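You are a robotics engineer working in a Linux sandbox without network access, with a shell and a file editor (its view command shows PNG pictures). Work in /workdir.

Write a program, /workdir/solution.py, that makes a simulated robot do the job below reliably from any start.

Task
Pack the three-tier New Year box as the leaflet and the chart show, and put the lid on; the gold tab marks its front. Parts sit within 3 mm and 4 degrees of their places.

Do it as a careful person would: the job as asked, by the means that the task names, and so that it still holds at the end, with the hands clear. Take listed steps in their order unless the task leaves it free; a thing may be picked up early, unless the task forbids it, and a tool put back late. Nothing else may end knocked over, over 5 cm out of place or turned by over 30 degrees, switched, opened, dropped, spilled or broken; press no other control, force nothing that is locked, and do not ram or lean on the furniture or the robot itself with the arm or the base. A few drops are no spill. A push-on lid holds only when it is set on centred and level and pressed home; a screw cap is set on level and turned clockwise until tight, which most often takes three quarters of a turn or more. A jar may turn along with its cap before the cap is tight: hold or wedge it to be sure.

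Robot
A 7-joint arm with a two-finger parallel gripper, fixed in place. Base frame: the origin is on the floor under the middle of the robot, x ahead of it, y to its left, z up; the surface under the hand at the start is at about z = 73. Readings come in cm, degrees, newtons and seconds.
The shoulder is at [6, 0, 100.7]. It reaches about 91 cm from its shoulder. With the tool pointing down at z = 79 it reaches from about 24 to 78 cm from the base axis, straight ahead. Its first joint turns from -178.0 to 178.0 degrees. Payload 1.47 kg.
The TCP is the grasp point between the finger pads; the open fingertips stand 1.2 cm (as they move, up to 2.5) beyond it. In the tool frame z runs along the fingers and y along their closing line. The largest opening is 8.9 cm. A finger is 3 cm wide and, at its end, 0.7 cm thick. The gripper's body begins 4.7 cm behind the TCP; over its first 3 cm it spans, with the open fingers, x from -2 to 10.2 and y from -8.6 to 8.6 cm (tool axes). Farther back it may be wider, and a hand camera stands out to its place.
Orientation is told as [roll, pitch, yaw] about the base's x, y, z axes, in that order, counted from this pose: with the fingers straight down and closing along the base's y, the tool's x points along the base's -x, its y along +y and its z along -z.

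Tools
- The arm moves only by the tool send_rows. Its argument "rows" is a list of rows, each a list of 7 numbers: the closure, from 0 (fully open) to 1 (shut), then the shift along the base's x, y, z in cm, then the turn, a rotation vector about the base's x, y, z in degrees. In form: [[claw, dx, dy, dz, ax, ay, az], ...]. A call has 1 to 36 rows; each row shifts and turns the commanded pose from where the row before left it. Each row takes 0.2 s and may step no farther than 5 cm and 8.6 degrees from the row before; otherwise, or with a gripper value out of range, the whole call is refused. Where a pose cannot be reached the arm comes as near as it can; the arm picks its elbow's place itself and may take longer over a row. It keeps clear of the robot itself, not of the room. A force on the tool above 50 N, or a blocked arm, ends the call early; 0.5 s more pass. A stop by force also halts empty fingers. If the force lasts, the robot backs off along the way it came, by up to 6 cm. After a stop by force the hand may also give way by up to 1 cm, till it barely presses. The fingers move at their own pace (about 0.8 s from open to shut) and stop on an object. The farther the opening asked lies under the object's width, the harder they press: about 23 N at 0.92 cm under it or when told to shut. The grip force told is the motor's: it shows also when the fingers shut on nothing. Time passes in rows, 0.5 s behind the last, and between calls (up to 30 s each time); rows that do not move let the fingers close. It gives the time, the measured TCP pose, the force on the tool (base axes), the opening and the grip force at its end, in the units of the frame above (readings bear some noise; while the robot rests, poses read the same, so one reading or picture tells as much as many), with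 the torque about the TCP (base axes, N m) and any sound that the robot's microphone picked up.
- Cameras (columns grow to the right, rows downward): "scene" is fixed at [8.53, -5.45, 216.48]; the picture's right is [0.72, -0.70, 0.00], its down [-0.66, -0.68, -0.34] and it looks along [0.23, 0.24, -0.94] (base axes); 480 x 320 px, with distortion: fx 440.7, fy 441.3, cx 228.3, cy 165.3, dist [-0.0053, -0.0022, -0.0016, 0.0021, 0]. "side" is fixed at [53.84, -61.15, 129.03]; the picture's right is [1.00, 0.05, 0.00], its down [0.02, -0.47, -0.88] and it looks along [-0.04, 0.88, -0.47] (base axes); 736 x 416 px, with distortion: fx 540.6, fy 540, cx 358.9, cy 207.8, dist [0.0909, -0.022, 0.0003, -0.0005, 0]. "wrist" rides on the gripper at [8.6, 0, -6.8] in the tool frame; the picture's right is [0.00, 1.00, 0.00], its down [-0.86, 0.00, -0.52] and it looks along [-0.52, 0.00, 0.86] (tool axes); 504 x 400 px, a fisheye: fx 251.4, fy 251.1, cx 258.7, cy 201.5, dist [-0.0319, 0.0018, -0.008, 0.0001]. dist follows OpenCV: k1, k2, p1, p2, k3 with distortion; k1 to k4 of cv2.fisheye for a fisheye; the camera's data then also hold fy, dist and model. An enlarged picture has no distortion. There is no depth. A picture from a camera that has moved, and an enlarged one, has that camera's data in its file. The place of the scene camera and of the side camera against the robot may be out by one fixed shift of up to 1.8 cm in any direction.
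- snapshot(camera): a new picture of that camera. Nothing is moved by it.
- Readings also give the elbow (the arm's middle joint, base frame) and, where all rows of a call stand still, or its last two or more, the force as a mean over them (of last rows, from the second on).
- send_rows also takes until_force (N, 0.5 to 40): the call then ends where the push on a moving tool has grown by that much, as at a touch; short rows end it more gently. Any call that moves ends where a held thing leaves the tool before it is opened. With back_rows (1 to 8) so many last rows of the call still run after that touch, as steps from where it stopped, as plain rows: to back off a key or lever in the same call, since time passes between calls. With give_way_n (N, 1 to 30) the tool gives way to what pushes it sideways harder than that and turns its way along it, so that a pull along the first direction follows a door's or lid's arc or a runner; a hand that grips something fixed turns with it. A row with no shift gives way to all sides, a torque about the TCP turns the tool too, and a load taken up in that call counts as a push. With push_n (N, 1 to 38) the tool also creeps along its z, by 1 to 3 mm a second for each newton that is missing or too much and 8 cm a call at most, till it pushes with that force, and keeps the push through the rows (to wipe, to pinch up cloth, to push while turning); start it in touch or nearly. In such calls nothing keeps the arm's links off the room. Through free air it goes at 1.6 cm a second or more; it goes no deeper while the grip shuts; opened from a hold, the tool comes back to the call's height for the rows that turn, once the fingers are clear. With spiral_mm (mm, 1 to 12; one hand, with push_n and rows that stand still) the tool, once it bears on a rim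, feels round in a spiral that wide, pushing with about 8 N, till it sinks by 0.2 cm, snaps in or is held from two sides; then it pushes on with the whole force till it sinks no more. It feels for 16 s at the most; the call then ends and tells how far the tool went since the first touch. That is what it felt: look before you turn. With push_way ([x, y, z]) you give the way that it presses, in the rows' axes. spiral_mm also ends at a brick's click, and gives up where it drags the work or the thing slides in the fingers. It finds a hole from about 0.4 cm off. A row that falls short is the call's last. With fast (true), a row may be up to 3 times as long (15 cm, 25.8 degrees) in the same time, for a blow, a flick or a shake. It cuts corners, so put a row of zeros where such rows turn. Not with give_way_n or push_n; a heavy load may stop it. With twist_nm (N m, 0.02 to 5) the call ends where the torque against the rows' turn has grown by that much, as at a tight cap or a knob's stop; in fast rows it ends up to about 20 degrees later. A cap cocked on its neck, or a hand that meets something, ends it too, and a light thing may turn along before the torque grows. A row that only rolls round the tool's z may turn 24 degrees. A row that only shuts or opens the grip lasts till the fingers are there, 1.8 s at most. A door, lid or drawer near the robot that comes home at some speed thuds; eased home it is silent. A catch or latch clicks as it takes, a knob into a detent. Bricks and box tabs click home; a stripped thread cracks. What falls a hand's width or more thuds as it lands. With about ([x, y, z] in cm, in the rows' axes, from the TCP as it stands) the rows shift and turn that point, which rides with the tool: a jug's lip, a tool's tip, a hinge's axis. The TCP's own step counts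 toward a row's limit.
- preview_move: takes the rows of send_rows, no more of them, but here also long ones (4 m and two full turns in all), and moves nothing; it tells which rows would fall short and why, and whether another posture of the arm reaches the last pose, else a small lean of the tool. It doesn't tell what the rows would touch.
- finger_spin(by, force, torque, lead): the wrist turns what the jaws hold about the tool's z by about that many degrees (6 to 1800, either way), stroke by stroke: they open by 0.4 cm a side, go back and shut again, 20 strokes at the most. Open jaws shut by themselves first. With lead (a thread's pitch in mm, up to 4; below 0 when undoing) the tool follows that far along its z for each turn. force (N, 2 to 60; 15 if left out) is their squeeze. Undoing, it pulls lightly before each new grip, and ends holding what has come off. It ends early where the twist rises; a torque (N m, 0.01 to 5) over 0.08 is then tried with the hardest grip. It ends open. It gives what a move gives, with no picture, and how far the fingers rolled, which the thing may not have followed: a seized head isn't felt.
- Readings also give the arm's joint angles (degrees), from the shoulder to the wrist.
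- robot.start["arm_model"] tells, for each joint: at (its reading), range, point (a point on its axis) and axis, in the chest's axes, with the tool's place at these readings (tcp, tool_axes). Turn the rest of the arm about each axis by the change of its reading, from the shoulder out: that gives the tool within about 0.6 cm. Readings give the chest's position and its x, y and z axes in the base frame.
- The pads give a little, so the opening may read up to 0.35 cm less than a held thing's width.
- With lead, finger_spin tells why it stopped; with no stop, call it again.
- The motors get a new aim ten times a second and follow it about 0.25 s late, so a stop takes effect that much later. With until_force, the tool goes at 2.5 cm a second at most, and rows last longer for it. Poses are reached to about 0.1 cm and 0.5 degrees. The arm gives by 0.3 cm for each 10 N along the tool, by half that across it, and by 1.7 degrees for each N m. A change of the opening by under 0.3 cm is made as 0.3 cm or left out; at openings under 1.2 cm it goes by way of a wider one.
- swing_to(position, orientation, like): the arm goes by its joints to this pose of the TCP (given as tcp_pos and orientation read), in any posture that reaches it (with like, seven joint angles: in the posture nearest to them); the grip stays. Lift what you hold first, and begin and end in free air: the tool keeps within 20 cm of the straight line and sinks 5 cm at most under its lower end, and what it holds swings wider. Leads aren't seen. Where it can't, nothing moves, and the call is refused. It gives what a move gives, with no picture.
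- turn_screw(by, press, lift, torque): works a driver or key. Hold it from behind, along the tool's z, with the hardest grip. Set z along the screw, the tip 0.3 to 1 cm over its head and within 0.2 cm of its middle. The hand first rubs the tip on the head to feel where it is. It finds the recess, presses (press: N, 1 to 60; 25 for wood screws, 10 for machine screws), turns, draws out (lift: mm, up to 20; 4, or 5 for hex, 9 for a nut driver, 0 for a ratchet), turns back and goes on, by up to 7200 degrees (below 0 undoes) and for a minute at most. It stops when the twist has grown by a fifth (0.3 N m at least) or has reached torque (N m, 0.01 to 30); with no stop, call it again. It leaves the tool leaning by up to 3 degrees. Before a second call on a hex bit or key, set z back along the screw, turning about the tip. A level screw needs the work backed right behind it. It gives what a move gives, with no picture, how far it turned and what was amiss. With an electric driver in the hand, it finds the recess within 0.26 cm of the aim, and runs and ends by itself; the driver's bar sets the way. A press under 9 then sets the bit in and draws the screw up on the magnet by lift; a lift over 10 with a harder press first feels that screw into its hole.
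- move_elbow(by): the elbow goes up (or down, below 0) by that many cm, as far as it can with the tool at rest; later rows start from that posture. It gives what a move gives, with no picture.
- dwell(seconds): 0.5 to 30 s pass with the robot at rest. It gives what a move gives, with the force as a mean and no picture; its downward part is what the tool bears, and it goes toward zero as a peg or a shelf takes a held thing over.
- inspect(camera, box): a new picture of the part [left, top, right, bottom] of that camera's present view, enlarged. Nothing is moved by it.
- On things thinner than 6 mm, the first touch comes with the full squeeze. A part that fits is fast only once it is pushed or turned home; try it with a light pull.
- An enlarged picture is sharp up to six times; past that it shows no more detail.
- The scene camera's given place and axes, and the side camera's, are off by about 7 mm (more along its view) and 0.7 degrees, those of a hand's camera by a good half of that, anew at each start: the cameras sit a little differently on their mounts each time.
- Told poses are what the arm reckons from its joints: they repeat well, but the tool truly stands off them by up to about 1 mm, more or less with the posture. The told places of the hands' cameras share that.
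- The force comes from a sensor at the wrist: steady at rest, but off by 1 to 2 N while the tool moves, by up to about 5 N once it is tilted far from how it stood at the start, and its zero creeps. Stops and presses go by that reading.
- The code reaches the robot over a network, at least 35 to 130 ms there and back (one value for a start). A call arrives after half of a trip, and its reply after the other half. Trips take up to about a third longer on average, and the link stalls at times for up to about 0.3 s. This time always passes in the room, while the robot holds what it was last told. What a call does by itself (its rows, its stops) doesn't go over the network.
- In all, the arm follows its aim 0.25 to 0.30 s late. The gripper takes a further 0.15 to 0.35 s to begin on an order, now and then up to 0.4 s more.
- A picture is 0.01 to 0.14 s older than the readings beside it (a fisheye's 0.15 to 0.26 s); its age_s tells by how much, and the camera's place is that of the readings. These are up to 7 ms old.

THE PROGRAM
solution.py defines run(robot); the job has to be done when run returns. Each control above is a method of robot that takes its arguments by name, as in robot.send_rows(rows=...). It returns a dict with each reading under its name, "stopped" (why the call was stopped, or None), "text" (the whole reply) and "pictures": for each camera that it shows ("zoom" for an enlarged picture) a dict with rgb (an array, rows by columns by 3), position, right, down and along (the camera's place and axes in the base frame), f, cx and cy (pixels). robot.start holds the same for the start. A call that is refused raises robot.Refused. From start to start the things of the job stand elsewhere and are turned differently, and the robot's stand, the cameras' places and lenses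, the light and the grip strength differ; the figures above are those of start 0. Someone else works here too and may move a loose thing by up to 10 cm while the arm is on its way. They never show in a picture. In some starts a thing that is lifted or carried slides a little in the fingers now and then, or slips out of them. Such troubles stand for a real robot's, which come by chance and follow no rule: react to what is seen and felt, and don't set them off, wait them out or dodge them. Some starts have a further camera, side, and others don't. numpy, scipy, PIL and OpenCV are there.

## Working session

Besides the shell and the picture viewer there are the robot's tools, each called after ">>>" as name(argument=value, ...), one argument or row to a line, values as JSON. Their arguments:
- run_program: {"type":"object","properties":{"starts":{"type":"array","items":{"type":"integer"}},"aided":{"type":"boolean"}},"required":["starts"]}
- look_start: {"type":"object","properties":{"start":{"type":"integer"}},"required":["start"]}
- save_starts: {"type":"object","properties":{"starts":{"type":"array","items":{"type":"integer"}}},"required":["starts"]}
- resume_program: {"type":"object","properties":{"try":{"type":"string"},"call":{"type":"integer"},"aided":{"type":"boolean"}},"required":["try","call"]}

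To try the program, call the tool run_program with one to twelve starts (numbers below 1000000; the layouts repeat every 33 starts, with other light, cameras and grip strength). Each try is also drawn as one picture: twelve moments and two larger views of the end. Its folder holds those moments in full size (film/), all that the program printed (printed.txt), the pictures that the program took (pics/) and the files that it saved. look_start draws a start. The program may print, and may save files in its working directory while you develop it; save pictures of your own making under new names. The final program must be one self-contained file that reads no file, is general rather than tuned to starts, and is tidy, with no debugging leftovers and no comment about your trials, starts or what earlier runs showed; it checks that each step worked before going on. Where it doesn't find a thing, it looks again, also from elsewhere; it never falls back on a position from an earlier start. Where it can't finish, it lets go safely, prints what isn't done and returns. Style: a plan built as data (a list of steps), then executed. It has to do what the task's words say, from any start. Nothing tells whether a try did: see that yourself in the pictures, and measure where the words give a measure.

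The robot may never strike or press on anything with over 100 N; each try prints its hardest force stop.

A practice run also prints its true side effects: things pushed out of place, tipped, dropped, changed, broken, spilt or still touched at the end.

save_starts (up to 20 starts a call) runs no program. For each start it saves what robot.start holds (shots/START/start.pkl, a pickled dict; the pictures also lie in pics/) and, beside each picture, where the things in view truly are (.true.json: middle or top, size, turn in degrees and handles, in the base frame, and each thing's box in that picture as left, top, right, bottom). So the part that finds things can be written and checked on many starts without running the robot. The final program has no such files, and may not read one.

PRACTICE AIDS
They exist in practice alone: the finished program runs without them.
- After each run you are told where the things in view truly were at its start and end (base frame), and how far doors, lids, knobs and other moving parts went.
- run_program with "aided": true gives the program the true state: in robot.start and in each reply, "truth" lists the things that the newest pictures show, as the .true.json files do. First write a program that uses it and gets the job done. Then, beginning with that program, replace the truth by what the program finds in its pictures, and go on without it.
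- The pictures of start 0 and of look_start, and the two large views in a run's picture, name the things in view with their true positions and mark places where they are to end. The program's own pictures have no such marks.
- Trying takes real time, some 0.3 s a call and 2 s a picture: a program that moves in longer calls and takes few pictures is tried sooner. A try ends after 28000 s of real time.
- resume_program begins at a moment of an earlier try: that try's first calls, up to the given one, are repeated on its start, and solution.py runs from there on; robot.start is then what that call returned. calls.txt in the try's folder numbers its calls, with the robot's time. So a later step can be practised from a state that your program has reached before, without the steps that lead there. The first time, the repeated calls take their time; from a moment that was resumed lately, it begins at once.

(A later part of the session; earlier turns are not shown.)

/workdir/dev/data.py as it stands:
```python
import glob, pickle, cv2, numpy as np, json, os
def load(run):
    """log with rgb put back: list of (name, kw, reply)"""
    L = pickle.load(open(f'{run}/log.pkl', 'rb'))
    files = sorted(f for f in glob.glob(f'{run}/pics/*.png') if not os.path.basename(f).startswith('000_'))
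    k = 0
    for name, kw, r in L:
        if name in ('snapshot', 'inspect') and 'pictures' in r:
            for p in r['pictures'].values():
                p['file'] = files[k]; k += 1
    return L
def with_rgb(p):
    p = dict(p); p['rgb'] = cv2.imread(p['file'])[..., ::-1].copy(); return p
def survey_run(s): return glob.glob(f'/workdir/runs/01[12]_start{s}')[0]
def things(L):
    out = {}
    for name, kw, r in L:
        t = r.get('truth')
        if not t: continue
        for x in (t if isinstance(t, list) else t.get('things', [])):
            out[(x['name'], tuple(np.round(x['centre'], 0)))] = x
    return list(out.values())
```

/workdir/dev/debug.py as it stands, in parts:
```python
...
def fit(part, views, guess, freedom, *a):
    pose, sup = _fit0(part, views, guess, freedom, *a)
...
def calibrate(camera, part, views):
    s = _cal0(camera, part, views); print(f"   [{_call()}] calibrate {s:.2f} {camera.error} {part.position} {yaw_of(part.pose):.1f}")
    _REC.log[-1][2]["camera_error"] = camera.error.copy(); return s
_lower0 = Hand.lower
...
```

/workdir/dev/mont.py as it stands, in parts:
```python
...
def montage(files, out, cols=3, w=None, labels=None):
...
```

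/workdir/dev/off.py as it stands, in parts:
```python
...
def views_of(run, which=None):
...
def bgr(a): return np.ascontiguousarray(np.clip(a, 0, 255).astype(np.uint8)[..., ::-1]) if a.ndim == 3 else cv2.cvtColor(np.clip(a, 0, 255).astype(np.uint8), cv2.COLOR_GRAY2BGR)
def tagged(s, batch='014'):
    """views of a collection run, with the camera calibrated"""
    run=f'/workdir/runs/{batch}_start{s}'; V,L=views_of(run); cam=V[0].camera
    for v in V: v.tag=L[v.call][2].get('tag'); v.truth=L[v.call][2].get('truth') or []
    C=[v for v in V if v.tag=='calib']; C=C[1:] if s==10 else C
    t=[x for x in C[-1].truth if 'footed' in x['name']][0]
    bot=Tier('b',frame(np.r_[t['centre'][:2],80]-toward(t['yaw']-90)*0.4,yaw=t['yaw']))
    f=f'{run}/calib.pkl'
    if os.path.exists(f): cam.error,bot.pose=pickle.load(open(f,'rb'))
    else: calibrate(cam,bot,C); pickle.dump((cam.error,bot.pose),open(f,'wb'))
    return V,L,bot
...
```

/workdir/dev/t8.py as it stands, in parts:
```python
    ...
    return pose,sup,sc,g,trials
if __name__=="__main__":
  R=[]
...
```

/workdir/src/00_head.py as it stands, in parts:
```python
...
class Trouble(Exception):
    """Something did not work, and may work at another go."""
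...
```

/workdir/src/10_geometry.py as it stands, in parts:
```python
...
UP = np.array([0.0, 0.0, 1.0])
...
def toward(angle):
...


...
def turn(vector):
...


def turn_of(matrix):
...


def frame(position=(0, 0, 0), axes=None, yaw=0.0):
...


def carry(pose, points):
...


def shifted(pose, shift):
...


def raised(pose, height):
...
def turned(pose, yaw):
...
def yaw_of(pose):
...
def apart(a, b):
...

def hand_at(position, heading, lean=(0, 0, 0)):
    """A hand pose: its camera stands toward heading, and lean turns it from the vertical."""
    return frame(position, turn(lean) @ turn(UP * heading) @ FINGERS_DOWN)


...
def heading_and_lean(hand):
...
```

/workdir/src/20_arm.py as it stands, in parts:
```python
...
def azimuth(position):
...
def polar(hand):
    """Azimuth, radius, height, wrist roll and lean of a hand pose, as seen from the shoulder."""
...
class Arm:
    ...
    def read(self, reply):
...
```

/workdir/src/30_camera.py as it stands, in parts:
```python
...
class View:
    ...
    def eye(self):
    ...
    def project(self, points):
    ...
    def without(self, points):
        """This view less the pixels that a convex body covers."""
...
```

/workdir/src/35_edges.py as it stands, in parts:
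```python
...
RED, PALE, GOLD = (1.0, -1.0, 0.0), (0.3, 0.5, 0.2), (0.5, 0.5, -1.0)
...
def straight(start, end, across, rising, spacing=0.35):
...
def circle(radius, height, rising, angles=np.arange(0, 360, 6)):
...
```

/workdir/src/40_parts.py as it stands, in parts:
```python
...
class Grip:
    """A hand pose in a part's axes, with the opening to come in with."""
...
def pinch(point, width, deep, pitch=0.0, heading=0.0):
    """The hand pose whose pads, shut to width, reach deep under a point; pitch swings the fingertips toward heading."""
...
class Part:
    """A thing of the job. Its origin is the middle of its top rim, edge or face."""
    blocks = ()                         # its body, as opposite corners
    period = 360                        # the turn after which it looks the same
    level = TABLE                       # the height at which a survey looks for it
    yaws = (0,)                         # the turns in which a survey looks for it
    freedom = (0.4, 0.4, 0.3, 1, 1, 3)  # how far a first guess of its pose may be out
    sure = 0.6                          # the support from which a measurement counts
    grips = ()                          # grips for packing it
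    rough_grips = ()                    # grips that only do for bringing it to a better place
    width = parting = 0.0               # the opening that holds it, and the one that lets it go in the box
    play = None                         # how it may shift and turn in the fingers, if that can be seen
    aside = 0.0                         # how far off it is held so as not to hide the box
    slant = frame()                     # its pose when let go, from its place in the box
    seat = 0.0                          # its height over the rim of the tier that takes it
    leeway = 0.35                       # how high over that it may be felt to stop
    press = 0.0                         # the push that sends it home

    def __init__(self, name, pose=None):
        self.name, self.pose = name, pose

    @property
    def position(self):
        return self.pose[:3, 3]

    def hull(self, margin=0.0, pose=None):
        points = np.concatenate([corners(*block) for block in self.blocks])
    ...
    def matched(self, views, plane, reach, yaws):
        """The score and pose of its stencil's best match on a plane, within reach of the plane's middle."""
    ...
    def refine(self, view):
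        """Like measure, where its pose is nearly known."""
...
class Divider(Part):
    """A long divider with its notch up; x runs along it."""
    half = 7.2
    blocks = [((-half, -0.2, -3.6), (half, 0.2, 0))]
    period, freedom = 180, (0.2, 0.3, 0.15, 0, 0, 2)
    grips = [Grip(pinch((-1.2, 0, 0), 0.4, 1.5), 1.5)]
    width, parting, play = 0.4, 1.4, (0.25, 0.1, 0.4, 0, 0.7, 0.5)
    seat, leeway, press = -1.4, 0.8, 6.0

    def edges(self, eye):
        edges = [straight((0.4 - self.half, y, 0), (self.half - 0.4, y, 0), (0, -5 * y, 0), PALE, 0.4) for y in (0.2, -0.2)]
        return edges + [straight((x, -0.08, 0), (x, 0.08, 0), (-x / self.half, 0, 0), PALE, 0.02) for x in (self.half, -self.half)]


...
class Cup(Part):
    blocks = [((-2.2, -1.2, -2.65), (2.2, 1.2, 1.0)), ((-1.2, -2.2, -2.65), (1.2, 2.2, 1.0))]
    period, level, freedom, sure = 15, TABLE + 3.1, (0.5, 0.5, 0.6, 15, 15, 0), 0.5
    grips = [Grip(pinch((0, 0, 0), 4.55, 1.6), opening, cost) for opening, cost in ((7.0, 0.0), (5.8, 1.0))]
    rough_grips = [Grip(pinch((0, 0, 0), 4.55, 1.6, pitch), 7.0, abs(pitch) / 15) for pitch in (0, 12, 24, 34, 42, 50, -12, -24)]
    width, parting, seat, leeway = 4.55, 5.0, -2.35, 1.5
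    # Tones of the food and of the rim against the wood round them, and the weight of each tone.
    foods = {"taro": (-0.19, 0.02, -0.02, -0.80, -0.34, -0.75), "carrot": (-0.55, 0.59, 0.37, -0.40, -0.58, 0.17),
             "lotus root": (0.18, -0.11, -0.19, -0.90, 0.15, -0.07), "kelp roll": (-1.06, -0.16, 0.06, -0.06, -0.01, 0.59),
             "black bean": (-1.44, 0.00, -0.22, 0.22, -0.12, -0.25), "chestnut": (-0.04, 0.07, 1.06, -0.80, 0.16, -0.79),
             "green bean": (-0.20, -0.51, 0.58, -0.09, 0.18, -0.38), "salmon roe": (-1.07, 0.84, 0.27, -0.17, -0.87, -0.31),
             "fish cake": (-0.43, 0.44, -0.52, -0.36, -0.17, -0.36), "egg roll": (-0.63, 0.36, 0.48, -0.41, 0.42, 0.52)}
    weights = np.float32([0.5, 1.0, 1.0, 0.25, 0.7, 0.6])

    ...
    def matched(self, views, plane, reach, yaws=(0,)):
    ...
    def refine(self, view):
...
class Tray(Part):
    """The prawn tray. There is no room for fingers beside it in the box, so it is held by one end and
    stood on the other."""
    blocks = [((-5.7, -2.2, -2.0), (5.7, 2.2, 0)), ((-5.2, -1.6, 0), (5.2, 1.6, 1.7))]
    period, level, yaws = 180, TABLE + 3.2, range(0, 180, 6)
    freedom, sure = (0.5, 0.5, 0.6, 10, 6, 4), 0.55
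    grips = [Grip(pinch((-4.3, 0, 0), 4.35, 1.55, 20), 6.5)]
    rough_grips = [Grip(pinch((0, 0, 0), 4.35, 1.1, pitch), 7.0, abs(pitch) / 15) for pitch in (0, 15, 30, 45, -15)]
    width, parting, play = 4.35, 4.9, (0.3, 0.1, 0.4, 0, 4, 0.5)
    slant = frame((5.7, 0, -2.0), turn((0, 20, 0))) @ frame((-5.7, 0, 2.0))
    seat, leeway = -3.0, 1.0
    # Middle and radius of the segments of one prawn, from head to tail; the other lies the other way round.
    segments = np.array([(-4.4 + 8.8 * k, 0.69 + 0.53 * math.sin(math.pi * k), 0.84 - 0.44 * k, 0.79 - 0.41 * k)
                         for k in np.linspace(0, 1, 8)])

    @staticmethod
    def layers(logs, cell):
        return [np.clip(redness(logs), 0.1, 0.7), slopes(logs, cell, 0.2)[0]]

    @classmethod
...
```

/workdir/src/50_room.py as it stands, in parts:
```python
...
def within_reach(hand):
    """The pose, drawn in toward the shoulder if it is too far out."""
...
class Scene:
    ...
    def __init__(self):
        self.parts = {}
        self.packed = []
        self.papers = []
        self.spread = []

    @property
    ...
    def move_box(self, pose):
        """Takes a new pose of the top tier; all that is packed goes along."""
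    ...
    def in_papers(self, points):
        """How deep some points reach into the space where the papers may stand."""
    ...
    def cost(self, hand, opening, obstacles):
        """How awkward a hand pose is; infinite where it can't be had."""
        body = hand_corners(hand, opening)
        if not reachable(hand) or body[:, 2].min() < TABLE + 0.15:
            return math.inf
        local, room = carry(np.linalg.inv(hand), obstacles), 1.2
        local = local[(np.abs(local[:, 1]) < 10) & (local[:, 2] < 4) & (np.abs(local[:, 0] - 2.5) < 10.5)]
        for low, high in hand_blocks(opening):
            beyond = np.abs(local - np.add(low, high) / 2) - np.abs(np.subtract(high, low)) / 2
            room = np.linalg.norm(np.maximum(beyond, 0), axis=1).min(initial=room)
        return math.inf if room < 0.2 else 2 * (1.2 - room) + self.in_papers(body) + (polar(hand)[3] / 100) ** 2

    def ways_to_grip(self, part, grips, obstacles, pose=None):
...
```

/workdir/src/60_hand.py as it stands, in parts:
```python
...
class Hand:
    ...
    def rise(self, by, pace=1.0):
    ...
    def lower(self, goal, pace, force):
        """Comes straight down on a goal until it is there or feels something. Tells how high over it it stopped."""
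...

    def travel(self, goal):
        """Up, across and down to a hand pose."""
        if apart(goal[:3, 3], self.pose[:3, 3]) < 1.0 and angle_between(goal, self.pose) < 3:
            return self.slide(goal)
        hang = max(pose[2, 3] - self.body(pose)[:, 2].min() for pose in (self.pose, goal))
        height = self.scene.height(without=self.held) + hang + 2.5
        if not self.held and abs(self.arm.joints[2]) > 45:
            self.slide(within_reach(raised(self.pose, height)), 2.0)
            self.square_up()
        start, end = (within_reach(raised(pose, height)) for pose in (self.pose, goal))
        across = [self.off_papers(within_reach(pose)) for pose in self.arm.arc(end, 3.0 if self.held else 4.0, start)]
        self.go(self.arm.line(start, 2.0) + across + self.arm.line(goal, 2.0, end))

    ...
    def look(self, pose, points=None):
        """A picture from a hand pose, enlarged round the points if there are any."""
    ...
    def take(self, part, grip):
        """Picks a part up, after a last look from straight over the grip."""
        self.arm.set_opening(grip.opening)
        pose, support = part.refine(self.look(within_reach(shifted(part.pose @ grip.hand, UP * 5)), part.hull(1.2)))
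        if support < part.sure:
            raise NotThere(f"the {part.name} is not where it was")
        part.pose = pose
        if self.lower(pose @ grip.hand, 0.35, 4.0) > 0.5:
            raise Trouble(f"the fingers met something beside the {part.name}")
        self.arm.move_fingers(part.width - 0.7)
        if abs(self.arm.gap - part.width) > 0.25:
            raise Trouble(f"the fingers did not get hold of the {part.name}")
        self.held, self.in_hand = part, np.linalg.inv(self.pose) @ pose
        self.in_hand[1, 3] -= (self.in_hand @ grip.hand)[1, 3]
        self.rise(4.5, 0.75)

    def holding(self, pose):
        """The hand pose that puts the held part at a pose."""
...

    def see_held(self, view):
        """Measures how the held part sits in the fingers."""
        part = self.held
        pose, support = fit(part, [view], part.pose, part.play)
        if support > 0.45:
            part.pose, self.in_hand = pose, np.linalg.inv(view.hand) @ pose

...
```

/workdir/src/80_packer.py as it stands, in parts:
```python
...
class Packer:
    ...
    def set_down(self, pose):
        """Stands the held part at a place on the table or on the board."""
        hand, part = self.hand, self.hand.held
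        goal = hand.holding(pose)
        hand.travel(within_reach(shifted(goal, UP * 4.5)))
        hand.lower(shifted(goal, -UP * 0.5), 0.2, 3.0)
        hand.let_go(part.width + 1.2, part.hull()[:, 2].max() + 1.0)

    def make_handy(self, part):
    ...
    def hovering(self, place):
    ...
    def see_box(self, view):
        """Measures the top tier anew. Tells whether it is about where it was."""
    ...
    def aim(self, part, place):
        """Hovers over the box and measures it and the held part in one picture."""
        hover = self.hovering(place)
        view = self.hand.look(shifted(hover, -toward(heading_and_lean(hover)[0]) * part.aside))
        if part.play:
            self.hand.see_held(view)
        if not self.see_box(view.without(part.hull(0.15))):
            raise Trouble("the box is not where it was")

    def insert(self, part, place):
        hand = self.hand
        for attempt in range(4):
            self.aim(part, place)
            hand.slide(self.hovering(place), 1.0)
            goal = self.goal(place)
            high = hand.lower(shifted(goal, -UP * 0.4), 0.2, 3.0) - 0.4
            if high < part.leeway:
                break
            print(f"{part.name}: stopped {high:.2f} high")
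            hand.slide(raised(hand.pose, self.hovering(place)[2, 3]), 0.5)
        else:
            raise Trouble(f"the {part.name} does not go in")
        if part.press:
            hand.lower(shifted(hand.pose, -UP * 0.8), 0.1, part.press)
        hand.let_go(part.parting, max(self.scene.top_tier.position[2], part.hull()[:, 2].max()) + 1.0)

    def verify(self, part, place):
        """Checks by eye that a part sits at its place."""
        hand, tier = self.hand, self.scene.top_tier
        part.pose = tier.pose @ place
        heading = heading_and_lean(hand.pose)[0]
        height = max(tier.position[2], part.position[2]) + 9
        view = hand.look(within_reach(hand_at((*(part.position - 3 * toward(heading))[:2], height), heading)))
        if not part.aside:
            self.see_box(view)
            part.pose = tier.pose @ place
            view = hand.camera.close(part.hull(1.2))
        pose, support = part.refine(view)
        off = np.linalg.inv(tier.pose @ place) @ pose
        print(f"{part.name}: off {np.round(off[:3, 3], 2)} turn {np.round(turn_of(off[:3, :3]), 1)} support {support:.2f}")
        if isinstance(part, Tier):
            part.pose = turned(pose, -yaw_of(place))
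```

View /workdir/view/m.png

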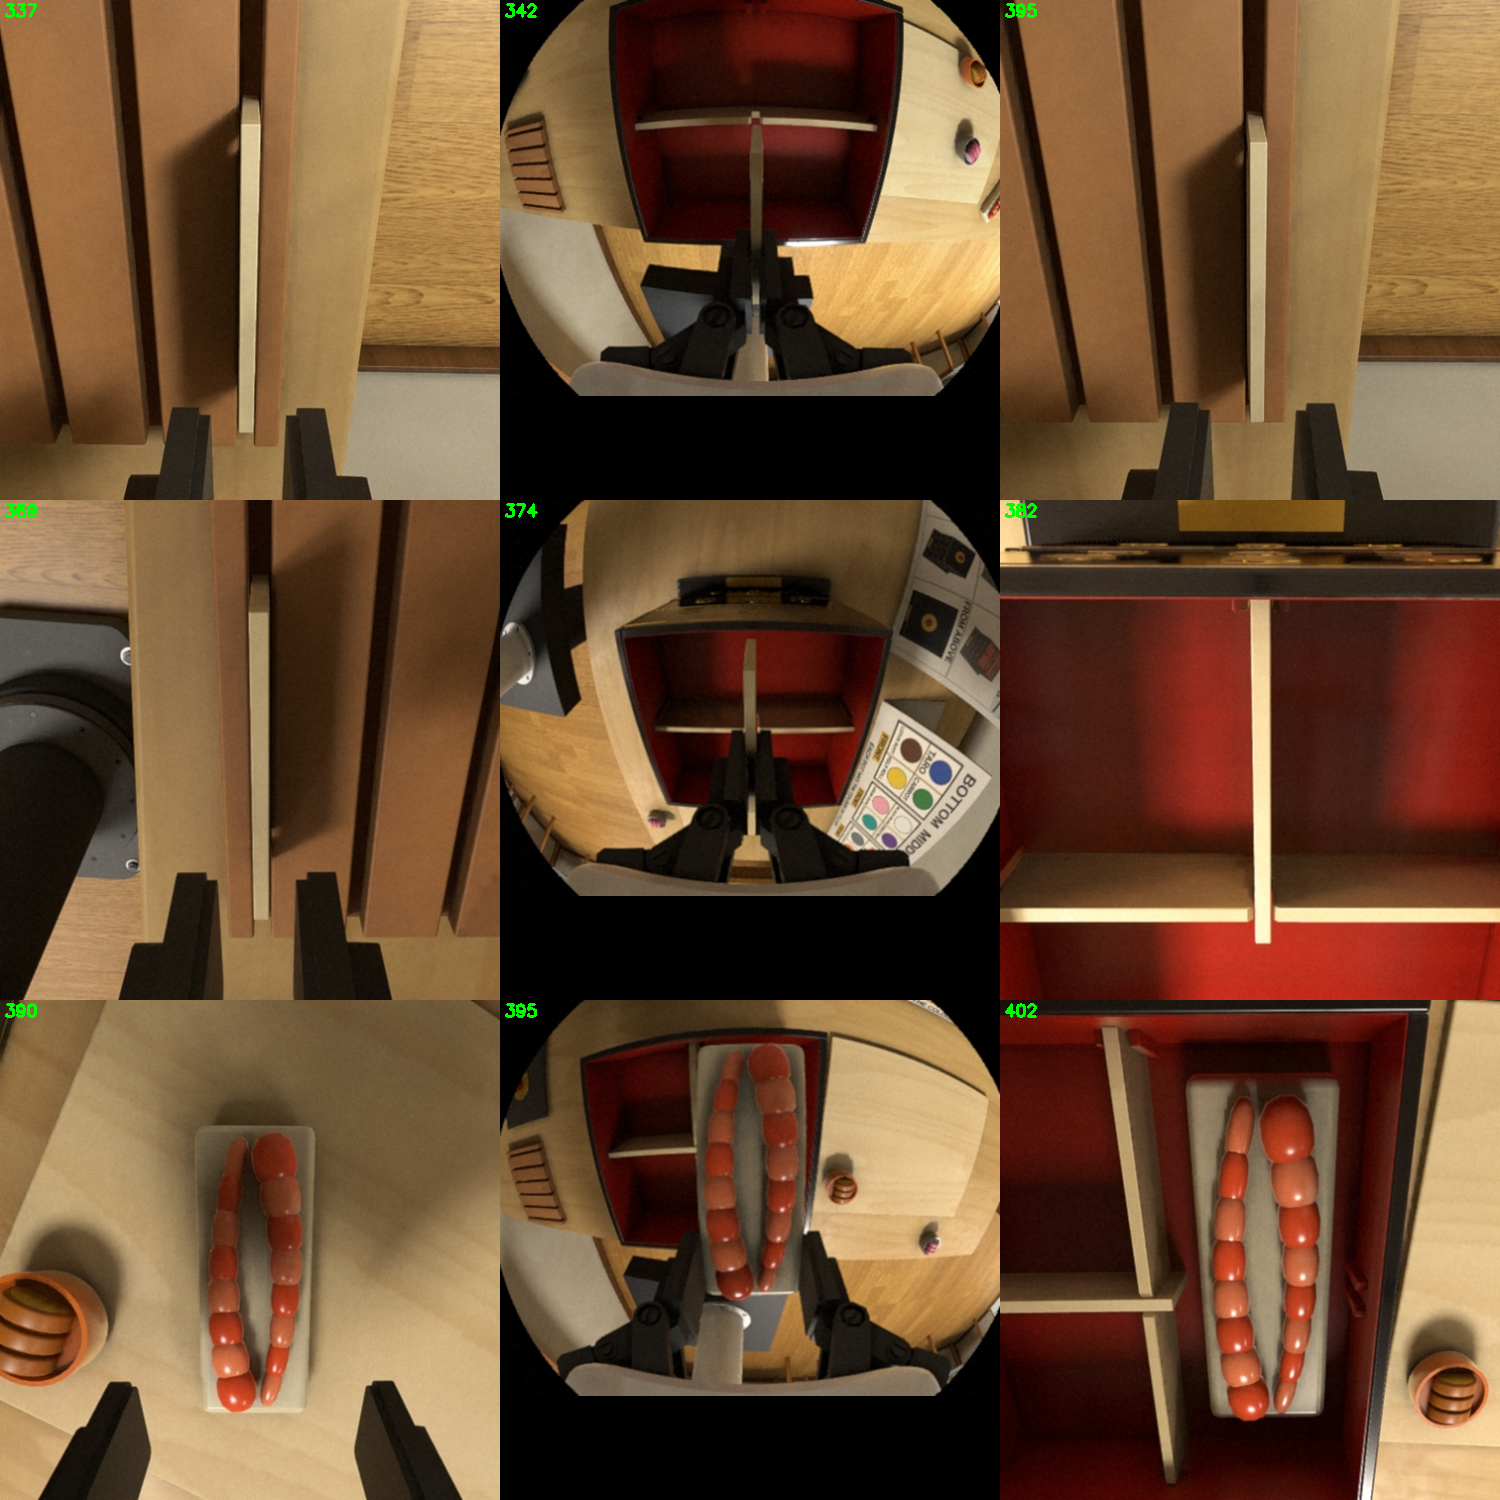

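```bash
cd /workdir && cat > dev/ed.py <<'E'
def sub(f, a, b):
    f='/workdir/src/'+f
    s=open(f).read(); assert s.count(a)>=1, (f,a); open(f,'w').write(s.replace(a,b,1))
E
cd dev && python3 - <<'E'
from ed import sub
sub('40_parts.py','''    width, parting, play = 0.4, 1.4, (0.25, 0.1, 0.4, 0, 0.7, 0.5)
    seat, leeway, press = -1.4, 0.8, 6.0

    def edges(self, eye):
        edges = [straight((0.4 - self.half, y, 0), (self.half - 0.4, y, 0), (0, -5 * y, 0), PALE, 0.4) for y in (0.2, -0.2)]
        return edges + [straight((x, -0.08, 0), (x, 0.08, 0), (-x / self.half, 0, 0), PALE, 0.02) for x in (self.half, -self.half)]
''','''    width, parting, play = 0.4, 1.4, (0.08, 0.1, 0.4, 0, 0.5, 0.5)
    seat, leeway, press = -1.3, 0.9, 6.0

    def edges(self, eye):
        """The sides of its top, and its ends: their foot where that stands out beyond their top."""
        edges = [straight((0.4 - self.half, y, 0), (self.half - 0.4, y, 0), (0, -5 * y, 0), PALE, 0.4) for y in (0.2, -0.2)]
        for end in (1, -1):
            z = -3.6 if end * eye[0] > self.half else 0.0
            edges.append(straight((end * self.half, -0.08, z), (end * self.half, 0.08, z), (-end, 0, 0), PALE, 0.02))
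        return edges
''')
E
cat > t21.py <<'E'
from off import *
np.set_printoptions(precision=2,suppress=True,linewidth=200)
def dbg(run):
    V,L=views_of(run); cam=V[0].camera
    cam.error=[r['camera_error'] for n,k,r in L if 'camera_error' in r][-1]
    return {v.call:v for v in V},L
def draw(v,part,p,im=None):
    im=bgr(v.rgb) if im is None else im
    for e in part.edges(carry(np.linalg.inv(p),v.eye)):
        for u in v.project(carry(p,e.points)): cv2.circle(im,tuple(np.round(u*16).astype(int)),12,(255,255,0),-1,cv2.LINE_AA,4)
    return im
if __name__=='__main__':
  ims=[]
  for run in ('015_start1','015_start9'):
    V,L=dbg('/workdir/runs/'+run)
    for k,(n,kw,r) in enumerate(L):
        for who,kind,name,old,pose,sup in r.get('dbg',[]):
            if 'Divider' in kind and k<390:
                P=globals()[kind](name,old); p,s=fit(P,[V[k]],old,P.play if who=='see_held' else P.freedom); d=np.linalg.inv(old)@p
                print(run,k,who,name,p[:3,3],'d',d[:3,3],turn_of(d[:3,:3]),'%.2f'%s,'was',(np.linalg.inv(old)@pose)[:3,3])
                if run[-1]=='9' and k in (77,82,90,110,369,374): ims.append(draw(V[k],P,p))
  montage(ims,'/workdir/view/m.png',3,520)
E
python3 t21.py
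```

```text
015_start1 77 refine first lower divider [48.9  41.55 77.46] d [-0.11 -0.02  0.06] [ 0.    0.   -0.15] 1.00 was [-0.11 -0.02  0.06]
015_start1 82 see_held first lower divider [51.74  0.73 84.8 ] d [ 0.08 -0.02  0.03] [-0.   -0.01  0.1 ] 1.00 was [ 0.09 -0.02  0.  ]
015_start1 90 refine first lower divider [51.82  0.6  79.04] d [ 0.17 -0.03  0.44] [0.   0.   0.38] 1.00 was [ 0.17 -0.03  0.44]
015_start1 92 refine first crossing divider [39.91 41.54 77.48] d [-0.01 -0.04  0.08] [ 0.    0.   -0.12] 1.00 was [-0.01 -0.04  0.08]
015_start1 97 see_held first crossing divider [51.86  0.77 84.87] d [-0.01 -0.01  0.05] [-0.   -0.01  0.18] 0.84 was [-0.01 -0.01  0.07]
015_start1 105 refine first crossing divider [52.16  0.84 78.84] d [ 0.34 -0.01  0.23] [0.   0.   0.26] 0.93 was [ 0.34 -0.01  0.23]
015_start1 206 refine second lower divider [45.86 41.55 77.42] d [-0.08  0.02  0.02] [ 0.    0.   -0.08] 1.00 was [-0.08  0.02  0.02]
015_start1 211 see_held second lower divider [51.9   0.67 90.1 ] d [ 0.03 -0.02  0.02] [-0.   -0.    0.15] 1.00 was [ 0.03 -0.02  0.01]
015_start1 219 refine second lower divider [51.88  0.55 84.23] d [ 0.19 -0.05  0.42] [-0.    0.    0.22] 1.00 was [ 0.19 -0.05  0.42]
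015_start1 221 refine second crossing divider [36.89 41.54 77.54] d [ 0.03 -0.01  0.14] [ 0.    0.   -0.09] 1.00 was [ 0.03 -0.01  0.14]
015_start1 226 see_held second crossing divider [51.9   0.68 89.96] d [-0.02 -0.01 -0.  ] [0.   0.01 0.11] 0.87 was [-0.03 -0.01  0.04]
015_start1 234 refine second crossing divider [52.08  0.78 84.18] d [ 0.24 -0.03  0.38] [ 0.   -0.    0.16] 1.00 was [ 0.24 -0.03  0.38]
015_start1 322 refine third lower divider [42.92 41.55 77.53] d [-0.04 -0.04  0.13] [ 0.    0.   -0.08] 0.99 was [-0.04 -0.04  0.13]
015_start1 327 see_held third lower divider [51.96  0.95 95.21] d [ 0.02 -0.02 -0.03] [0.   0.   0.06] 1.00 was [ 0.02 -0.02 -0.03]
015_start1 335 refine third lower divider [52.    0.7  89.41] d [0.17 0.03 0.41] [-0.   -0.    0.05] 1.00 was [0.17 0.03 0.41]
015_start1 337 refine short divider [33.87 41.89 77.38] d [-0.42 -0.01 -0.02] [ 0.    0.   -0.02] 1.00 was [ 0.14 -0.01 -0.01]
015_start1 342 see_held short divider [48.86  0.58 94.75] d [ 0.12 -0.03 -0.36] [-0.   -0.25 -0.06] 0.67 was [ 0.41 -0.03 -0.1 ]
015_start1 347 see_held short divider [48.83  0.64 95.27] d [ 0.06  0.01 -0.05] [-0.   -0.12 -0.02] 0.77 was [0.03 0.01 0.11]
015_start1 352 see_held short divider [48.81  0.7  95.07] d [ 0.09 -0.01 -0.14] [ 0.   -0.18 -0.04] 0.77 was [ 0.03 -0.    0.09]
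015_start1 357 see_held short divider [48.81  0.68 95.07] d [ 0.08 -0.   -0.17] [-0.   -0.17 -0.03] 0.77 was [ 0.02 -0.    0.07]
015_start1 366 refine short divider [33.88 41.36 77.54] d [ 0.09 -0.02 -0.03] [0.   0.   0.04] 0.67 was [-0.28 -0.03  0.  ]
015_start1 371 see_held short divider [48.88  0.68 94.96] d [ 0.09  0.01 -0.28] [-0.   -0.19  0.05] 0.70 was [ 0.26  0.01 -0.09]
015_start1 376 see_held short divider [48.81  0.68 95.  ] d [ 0.09  0.01 -0.23] [-0.   -0.19  0.04] 0.73 was [0.02 0.01 0.05]
015_start1 381 see_held short divider [48.81  0.71 95.12] d [ 0.05 -0.01 -0.12] [ 0.   -0.11  0.04] 0.73 was [ 0.   -0.01  0.05]
015_start1 386 see_held short divider [48.79  0.67 95.07] d [ 0.06 -0.   -0.15] [-0.   -0.12  0.02] 0.73 was [ 0.01 -0.    0.03]
015_start9 77 refine first lower divider [43.84 41.21 77.46] d [-0.09 -0.05  0.06] [ 0.    0.   -0.08] 1.00 was [-0.09 -0.05  0.06]
015_start9 82 see_held first lower divider [49.74  0.46 84.86] d [0.01 0.   0.12] [ 0.   -0.02  0.08] 0.94 was [0.01 0.   0.09]
015_start9 90 refine first lower divider [49.73  0.4  78.79] d [-0.    0.01  0.17] [0.   0.   0.15] 0.99 was [-0.    0.01  0.17]
015_start9 92 refine first crossing divider [34.86 40.51 77.48] d [-0.06 -0.04  0.08] [ 0.    0.   -0.03] 1.00 was [-0.06 -0.04  0.08]
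015_start9 97 see_held first crossing divider [49.74  0.31 84.91] d [ 0.   -0.02  0.1 ] [ 0.   -0.02  0.18] 0.97 was [ 0.   -0.02  0.09]
015_start9 102 see_held first crossing divider [49.8   0.38 84.86] d [ 0.01 -0.    0.02] [-0.   -0.    0.09] 1.00 was [ 0.01 -0.    0.01]
015_start9 110 refine first crossing divider [49.79  0.15 79.08] d [0.18 0.01 0.45] [ 0.    0.   -0.22] 1.00 was [0.18 0.01 0.45]
015_start9 238 refine second lower divider [40.8  41.01 77.47] d [-0.04 -0.    0.07] [ 0.    0.   -0.09] 1.00 was [-0.04 -0.    0.07]
015_start9 243 see_held second lower divider [49.79  0.4  90.18] d [-0.03  0.    0.12] [-0.   -0.01  0.1 ] 0.91 was [-0.03  0.    0.11]
015_start9 251 refine second lower divider [49.79  0.38 83.96] d [-0.02  0.02  0.16] [-0.    0.    0.03] 1.00 was [-0.02  0.02  0.16]
015_start9 253 refine second crossing divider [31.79 40.3  77.46] d [-0.03  0.03  0.06] [ 0.    0.   -0.07] 1.00 was [-0.03  0.03  0.06]
015_start9 258 see_held second crossing divider [49.77  0.36 89.98] d [-0.02  0.01  0.04] [-0.   -0.01  0.41] 0.97 was [-0.02  0.01  0.07]
015_start9 266 refine second crossing divider [49.77  0.39 84.  ] d [-0.07 -0.04  0.17] [ 0.    0.   -0.15] 1.00 was [-0.07 -0.04  0.17]
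015_start9 354 refine third lower divider [37.8  40.74 77.46] d [-0.07  0.01  0.06] [ 0.    0.   -0.05] 1.00 was [-0.07  0.01  0.06]
015_start9 359 see_held third lower divider [49.79  0.32 95.41] d [ 0.   -0.01  0.13] [-0.   -0.01  0.03] 1.00 was [ 0.   -0.01  0.1 ]
015_start9 367 refine third lower divider [50.01  0.39 89.38] d [0.19 0.   0.35] [ 0.   -0.    0.04] 1.00 was [0.19 0.   0.35]
015_start9 369 refine short divider [28.84 40.29 77.48] d [-0.2   0.02  0.08] [ 0.    0.   -0.04] 1.00 was [-0.17  0.02  0.05]
015_start9 374 see_held short divider [49.49  3.51 95.27] d [-0.   -0.03  0.03] [0.   0.01 0.06] 0.53 was [-0.02 -0.03  0.04]
015_start9 382 refine short divider [49.59  3.15 88.61] d [ 0.42  0.07 -0.37] [0.  0.  0.3] 1.00 was [0.11 0.08 0.13]
```

View /workdir/view/m.png

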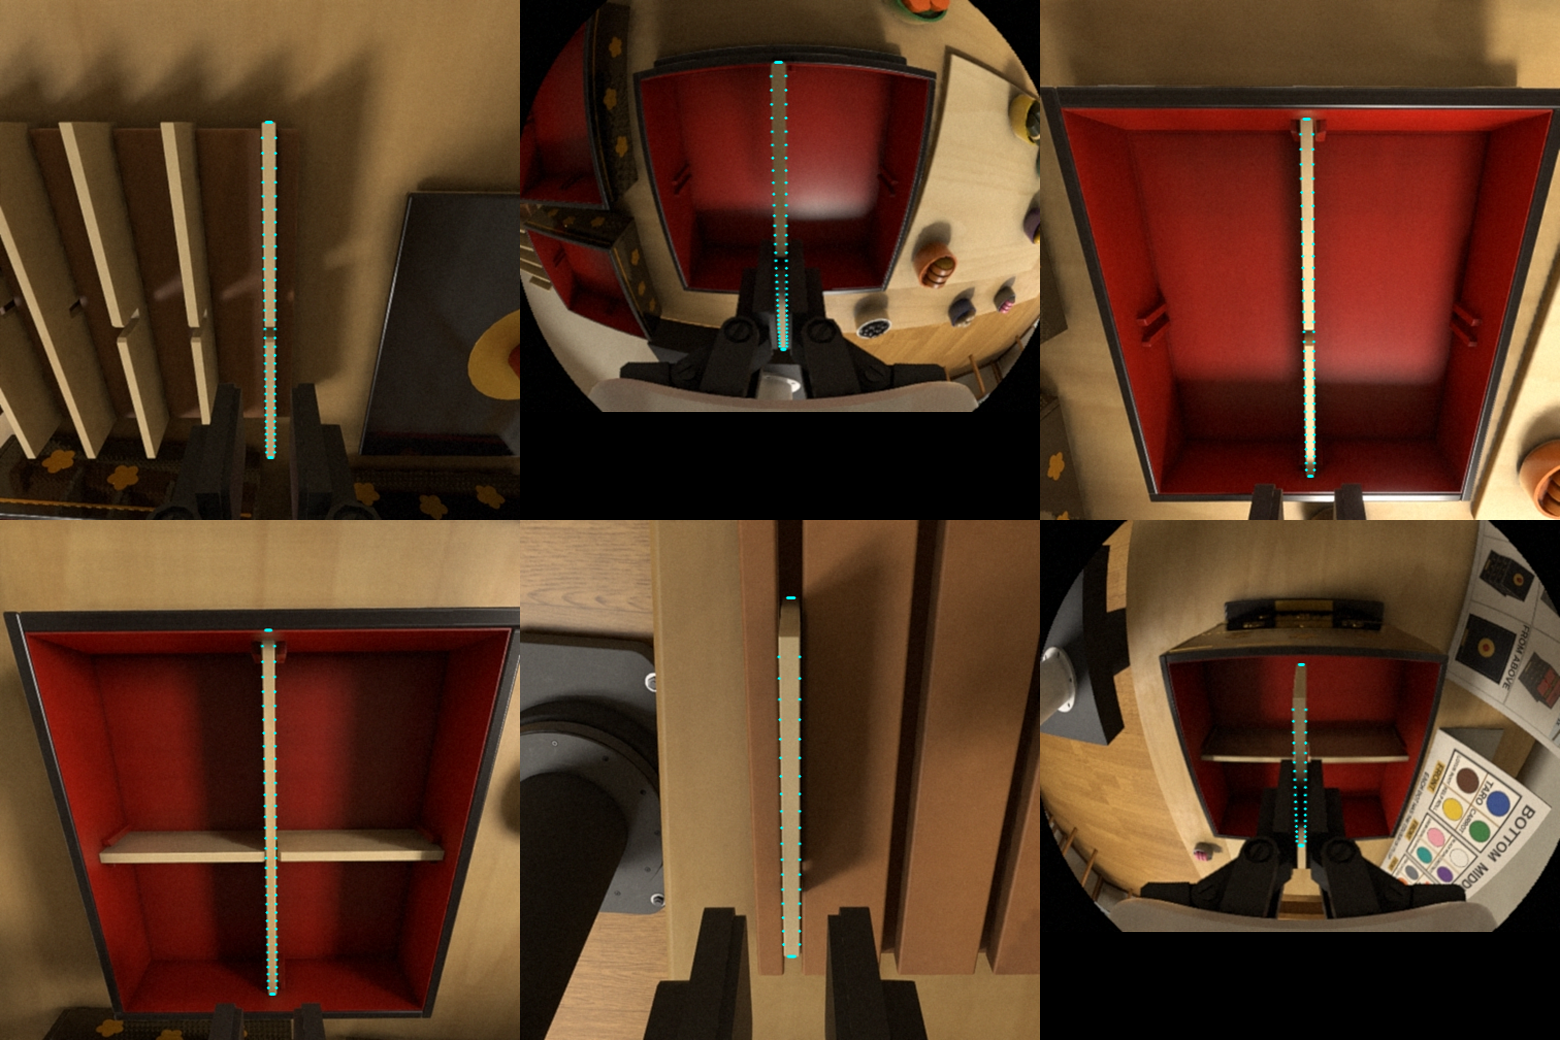

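```bash
cd /workdir/dev && python3 - <<'E'
from ed import sub
sub('40_parts.py','''        """The sides of its top, and its ends: their foot where that stands out beyond their top."""
        edges = [straight((0.4 - self.half, y, 0), (self.half - 0.4, y, 0), (0, -5 * y, 0), PALE, 0.4) for y in (0.2, -0.2)]
        for end in (1, -1):
            z = -3.6 if end * eye[0] > self.half else 0.0
            edges.append(straight((end * self.half, -0.08, z), (end * self.half, 0.08, z), (-end, 0, 0), PALE, 0.02))
        return edges
''','''        """The sides of its top, and those ends whose face does not show."""
        half = self.half
        sides = [straight((0.4 - half, y, 0), (half - 0.4, y, 0), (0, -5 * y, 0), PALE, half / 18) for y in (0.2, -0.2)]
        return sides + [straight((end * half, -0.08, 0), (end * half, 0.08, 0), (-end, 0, 0), PALE, 0.02)
                        for end in (1, -1) if end * eye[0] < half + 0.3]
''')
sub('40_parts.py','''    grips = [Grip(pinch((-1.2, 0, 0), 0.4, 1.5), 1.5)]''','''    grips = [Grip(pinch((-1.5, 0, 0), 0.4, 1.5), 1.5)]''')
sub('40_parts.py','''    period = 360
    grips = [Grip(pinch((-2.0, 0, 0), 0.4, 1.5), 1.5), Grip(pinch((0.9, 0, 0), 0.4, 1.5, heading=180), 1.5, 0.5)]''','''    period, step_back = 360, 4.2
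    grips = [Grip(pinch((-1.0, 0, 0), 0.4, 1.5), 1.5), Grip(pinch((0.9, 0, 0), 0.4, 1.5, heading=180), 1.5)]''')
sub('40_parts.py','''step_back = 360, 4.2''','''step_back = 360, 4.5''')
sub('40_parts.py','''    width = parting = 0.0 ''','''    step_back = 0.0                     # how far behind the grip the last look is taken from
    width = parting = 0.0 ''')
sub('40_parts.py','''    press = 0.0                         # the push that sends it home
''','''    press = 0.0                         # the push that sends it home
    tolerance = (0.3, 0.3, 0.25)        # how far off its place it may be seen
''')
sub('40_parts.py','''    seat, leeway, press = -1.3, 0.9, 6.0
''','''    seat, leeway, press, tolerance = -1.3, 0.9, 6.0, (0.8, 0.25, 0.8)
''')
sub('40_parts.py','''    width, parting, seat, leeway = 4.55, 5.0, -2.35, 1.5''','''    width, parting, seat, leeway, tolerance = 4.55, 5.0, -2.25, 1.5, (0.3, 0.3, 0.5)''')
sub('40_parts.py','''    blocks = [((-5.7, -2.2, -2.0), (5.7, 2.2, 0)), ''','''    blocks = [((-5.8, -2.3, -2.0), (5.8, 2.3, 0)), ''')
sub('40_parts.py','''    grips = [Grip(pinch((-4.3, 0, 0), 4.35, 1.55, 20), 6.5)]
    rough_grips = [Grip(pinch((0, 0, 0), 4.35, 1.1, pitch), 7.0, abs(pitch) / 15) for pitch in (0, 15, 30, 45, -15)]
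    width, parting, play = 4.35, 4.9, (0.3, 0.1, 0.4, 0, 4, 0.5)
    slant = frame((5.7, 0, -2.0), turn((0, 20, 0))) @ frame((-5.7, 0, 2.0))
    seat, leeway = -3.0, 1.0
''','''    grips = [Grip(pinch((-4.3, 0, 0), 4.6, 1.55, 20), 6.8)]
    rough_grips = [Grip(pinch((0, 0, 0), 4.6, 1.1, pitch), 7.0, abs(pitch) / 15) for pitch in (0, 15, 30, 45, -15)]
    width, parting, play = 4.6, 5.0, (0.3, 0.1, 0.4, 0, 4, 0.5)
    slide = 0.5  # how far it runs on as its high end comes down
    slant = frame((5.7 - slide, 0, -2.0), turn((0, 20, 0))) @ frame((-5.7, 0, 2.0))
    seat, leeway, tolerance = -2.9, 1.0, (0.3, 0.3, 0.5)
''')
sub('10_geometry.py','''def hand_at(''','''def backed(hand, by):
    """A hand pose moved level, away from its camera's side."""
    return shifted(hand, -toward(heading_and_lean(hand)[0]) * by)


def hand_at(''')
# ---- hand
sub('60_hand.py','''    def travel(self, goal):''','''    def settle(self, goal, leeway, taps=8):
        """Lowers the held part to a goal, tapping round it if it stops short. Tells whether it got there."""
        for tap in range(taps):
            aim = shifted(goal, toward(137.5 * tap) * 0.045 * math.sqrt(tap) - UP * 0.5)
            if self.lower(aim, 0.2, 3.0) - 0.5 < leeway:
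                return True
            self.rise(0.5, 0.5)
        return False

    def travel(self, goal):''')
sub('60_hand.py','''        pose, support = part.refine(self.look(within_reach(shifted(part.pose @ grip.hand, UP * 5)), part.hull(1.2)))
''','''        lookout = within_reach(backed(shifted(part.pose @ grip.hand, UP * 5), part.step_back))
        pose, support = part.refine(self.look(lookout, part.hull(1.2)))
''')
sub('60_hand.py','''        part.pose = pose
        if self.lower(pose @ grip.hand, 0.35, 4.0) > 0.5:
            raise Trouble(f"the fingers met something beside the {part.name}")
''','''        part.pose, goal = pose, pose @ grip.hand
        if apart(goal[:3, 3], self.pose[:3, 3]) > 0.5:
            self.slide(within_reach(raised(goal, self.pose[2, 3])))
        if self.lower(goal, 0.35, 4.0) > 0.5:
            self.scene.blocked.append(goal)
            raise Trouble(f"the fingers met something beside the {part.name}")
''')
sub('50_room.py','''        self.spread = []''','''        self.spread = []
        self.blocked = []''')
sub('50_room.py','''        return math.inf if room < 0.2 else 2 * (1.2 - room) + self.in_papers(body) + (polar(hand)[3] / 100) ** 2
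''','''        failures = sum(apart(hand[:3, 3], old[:3, 3]) < 2 and abs(hand[:3, 1] @ old[:3, 1]) > 0.85 for old in self.blocked)
        return math.inf if room < 0.2 else 2 * (1.2 - room) + self.in_papers(body) + (polar(hand)[3] / 100) ** 2 + 3 * failures
''')
# ---- packer
sub('80_packer.py','''        goal = hand.holding(pose)
        hand.travel(within_reach(shifted(goal, UP * 4.5)))
        hand.lower(shifted(goal, -UP * 0.5), 0.2, 3.0)
''','''        goal = hand.holding(pose)
        hand.travel(within_reach(shifted(goal, UP * 4.5)))
        if not hand.settle(goal, 0.7 if isinstance(part, Divider) else 2.2):
            hand.lower(goal, 0.2, 3.0)
''')
sub('80_packer.py','''        view = self.hand.look(shifted(hover, -toward(heading_and_lean(hover)[0]) * part.aside))
        if part.play:
            self.hand.see_held(view)
        if not self.see_box(view.without(part.hull(0.15))):
            raise Trouble("the box is not where it was")
''','''        view = self.hand.look(backed(hover, part.aside))
        if part.play:
            self.hand.see_held(view)
        return self.see_box(view.without(part.hull(0.15)))

    def seek_box(self):
        """Finds the box again after it has been shifted, looking past what the hand holds."""
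        tier, hand, views = self.scene.top_tier, self.hand, []
        for roll in (-70, 70, 0):
            heading = azimuth(tier.position) - roll
            view = hand.look(within_reach(hand_at(tier.position + UP * 16, heading)))
            views.append(view.without(hand.held.hull(0.3)) if hand.held else view)
        guess = tier.matched(views, tier.pose, 12, range(-42, 43, 3))[1]
        pose, support = fit(tier, views, guess, (0.6, 0.6, 0, 0, 0, 4))
        if support < 0.5:
            raise Trouble("the box is not where it was")
        self.scene.move_box(pose)
''')
sub('80_packer.py','''        hover = self.hovering(place)
        view = self.hand.look(backed(hover, part.aside))''','''        view = self.hand.look(backed(self.hovering(place), part.aside))''')
sub('80_packer.py','''        """Hovers over the box and measures it and the held part in one picture."""''','''        """Hovers over the box and measures it and the held part in one picture. Tells whether the box was there."""''')
sub('80_packer.py','''            self.aim(part, place)
            hand.slide(self.hovering(place), 1.0)
            goal = self.goal(place)
            high = hand.lower(shifted(goal, -UP * 0.4), 0.2, 3.0) - 0.4
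            if high < part.leeway:
                break
            print(f"{part.name}: stopped {high:.2f} high")
''','''            if not self.aim(part, place):
                self.seek_box()
                continue
            hand.slide(self.hovering(place), 1.0)
            if hand.settle(self.goal(place), part.leeway, 3 + 3 * attempt):
                break
''')
sub('80_packer.py','''        if isinstance(part, Tier):
            part.pose = turned(pose, -yaw_of(place))''','''        part.pose = turned(pose, -yaw_of(place)) if isinstance(part, Tier) else pose
        if support < part.sure or (np.abs(off[:3, 3]) > part.tolerance).any():
            print("   FLAW")''')
E
cd .. && dev/build.sh dev/debug.py; python3 - <<'E'
import sys; sys.path.insert(0,'/workdir/dev')
from data import *
L=load('/workdir/runs/015_start9')
print([(t['name'],t['size']) for t in L[0][2]['truth']][:12])
for k in range(391,400): print(k,L[k][0],L[k][2].get('finger_gap'),L[k][2].get('contact_force'),L[k][2].get('moment'))
E
```

```text
[('footed bottom tier', [17.6, 18.4, 7.0]), ('lacquer tier', [15.6, 15.6, 5.8]), ('lacquer tier', [15.6, 15.6, 5.8]), ('lacquer lid', [15.6, 15.6, 3.2]), ('long divider', [14.4, 0.4, 3.6]), ('long divider', [14.4, 0.4, 3.6]), ('long divider', [14.4, 0.4, 3.6]), ('long divider', [14.4, 0.4, 3.6]), ('long divider', [14.4, 0.4, 3.6]), ('short divider', [8.0, 0.4, 3.6]), ('taro cup', [4.6, 4.6, 3.7]), ('carrot cup', [4.6, 4.6, 3.7])]
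391 send_rows 6.47 [-0.6, -0.4, 0.0] [0.08, -0.08, -0.02]
392 send_rows 4.59 [-0.3, -0.6, -0.1] [0.08, -0.11, -0.04]
393 send_rows 4.59 [-0.5, -0.4, -1.6] [0.07, -0.01, -0.01]
394 send_rows 4.59 [-0.4, -0.4, -1.2] [0.03, 0.01, 0.0]
395 snapshot None None None
396 send_rows 4.59 [-0.4, -0.1, -1.4] [0.04, -0.03, -0.01]
397 send_rows 4.59 [-0.5, -0.2, -1.0] [0.01, -0.04, 0.01]
398 send_rows 4.96 [-0.4, -0.1, 0.1] [0.03, -0.06, 0.01]
399 send_rows 4.96 [-0.4, -0.2, -0.2] [0.04, -0.05, 0.0]
```

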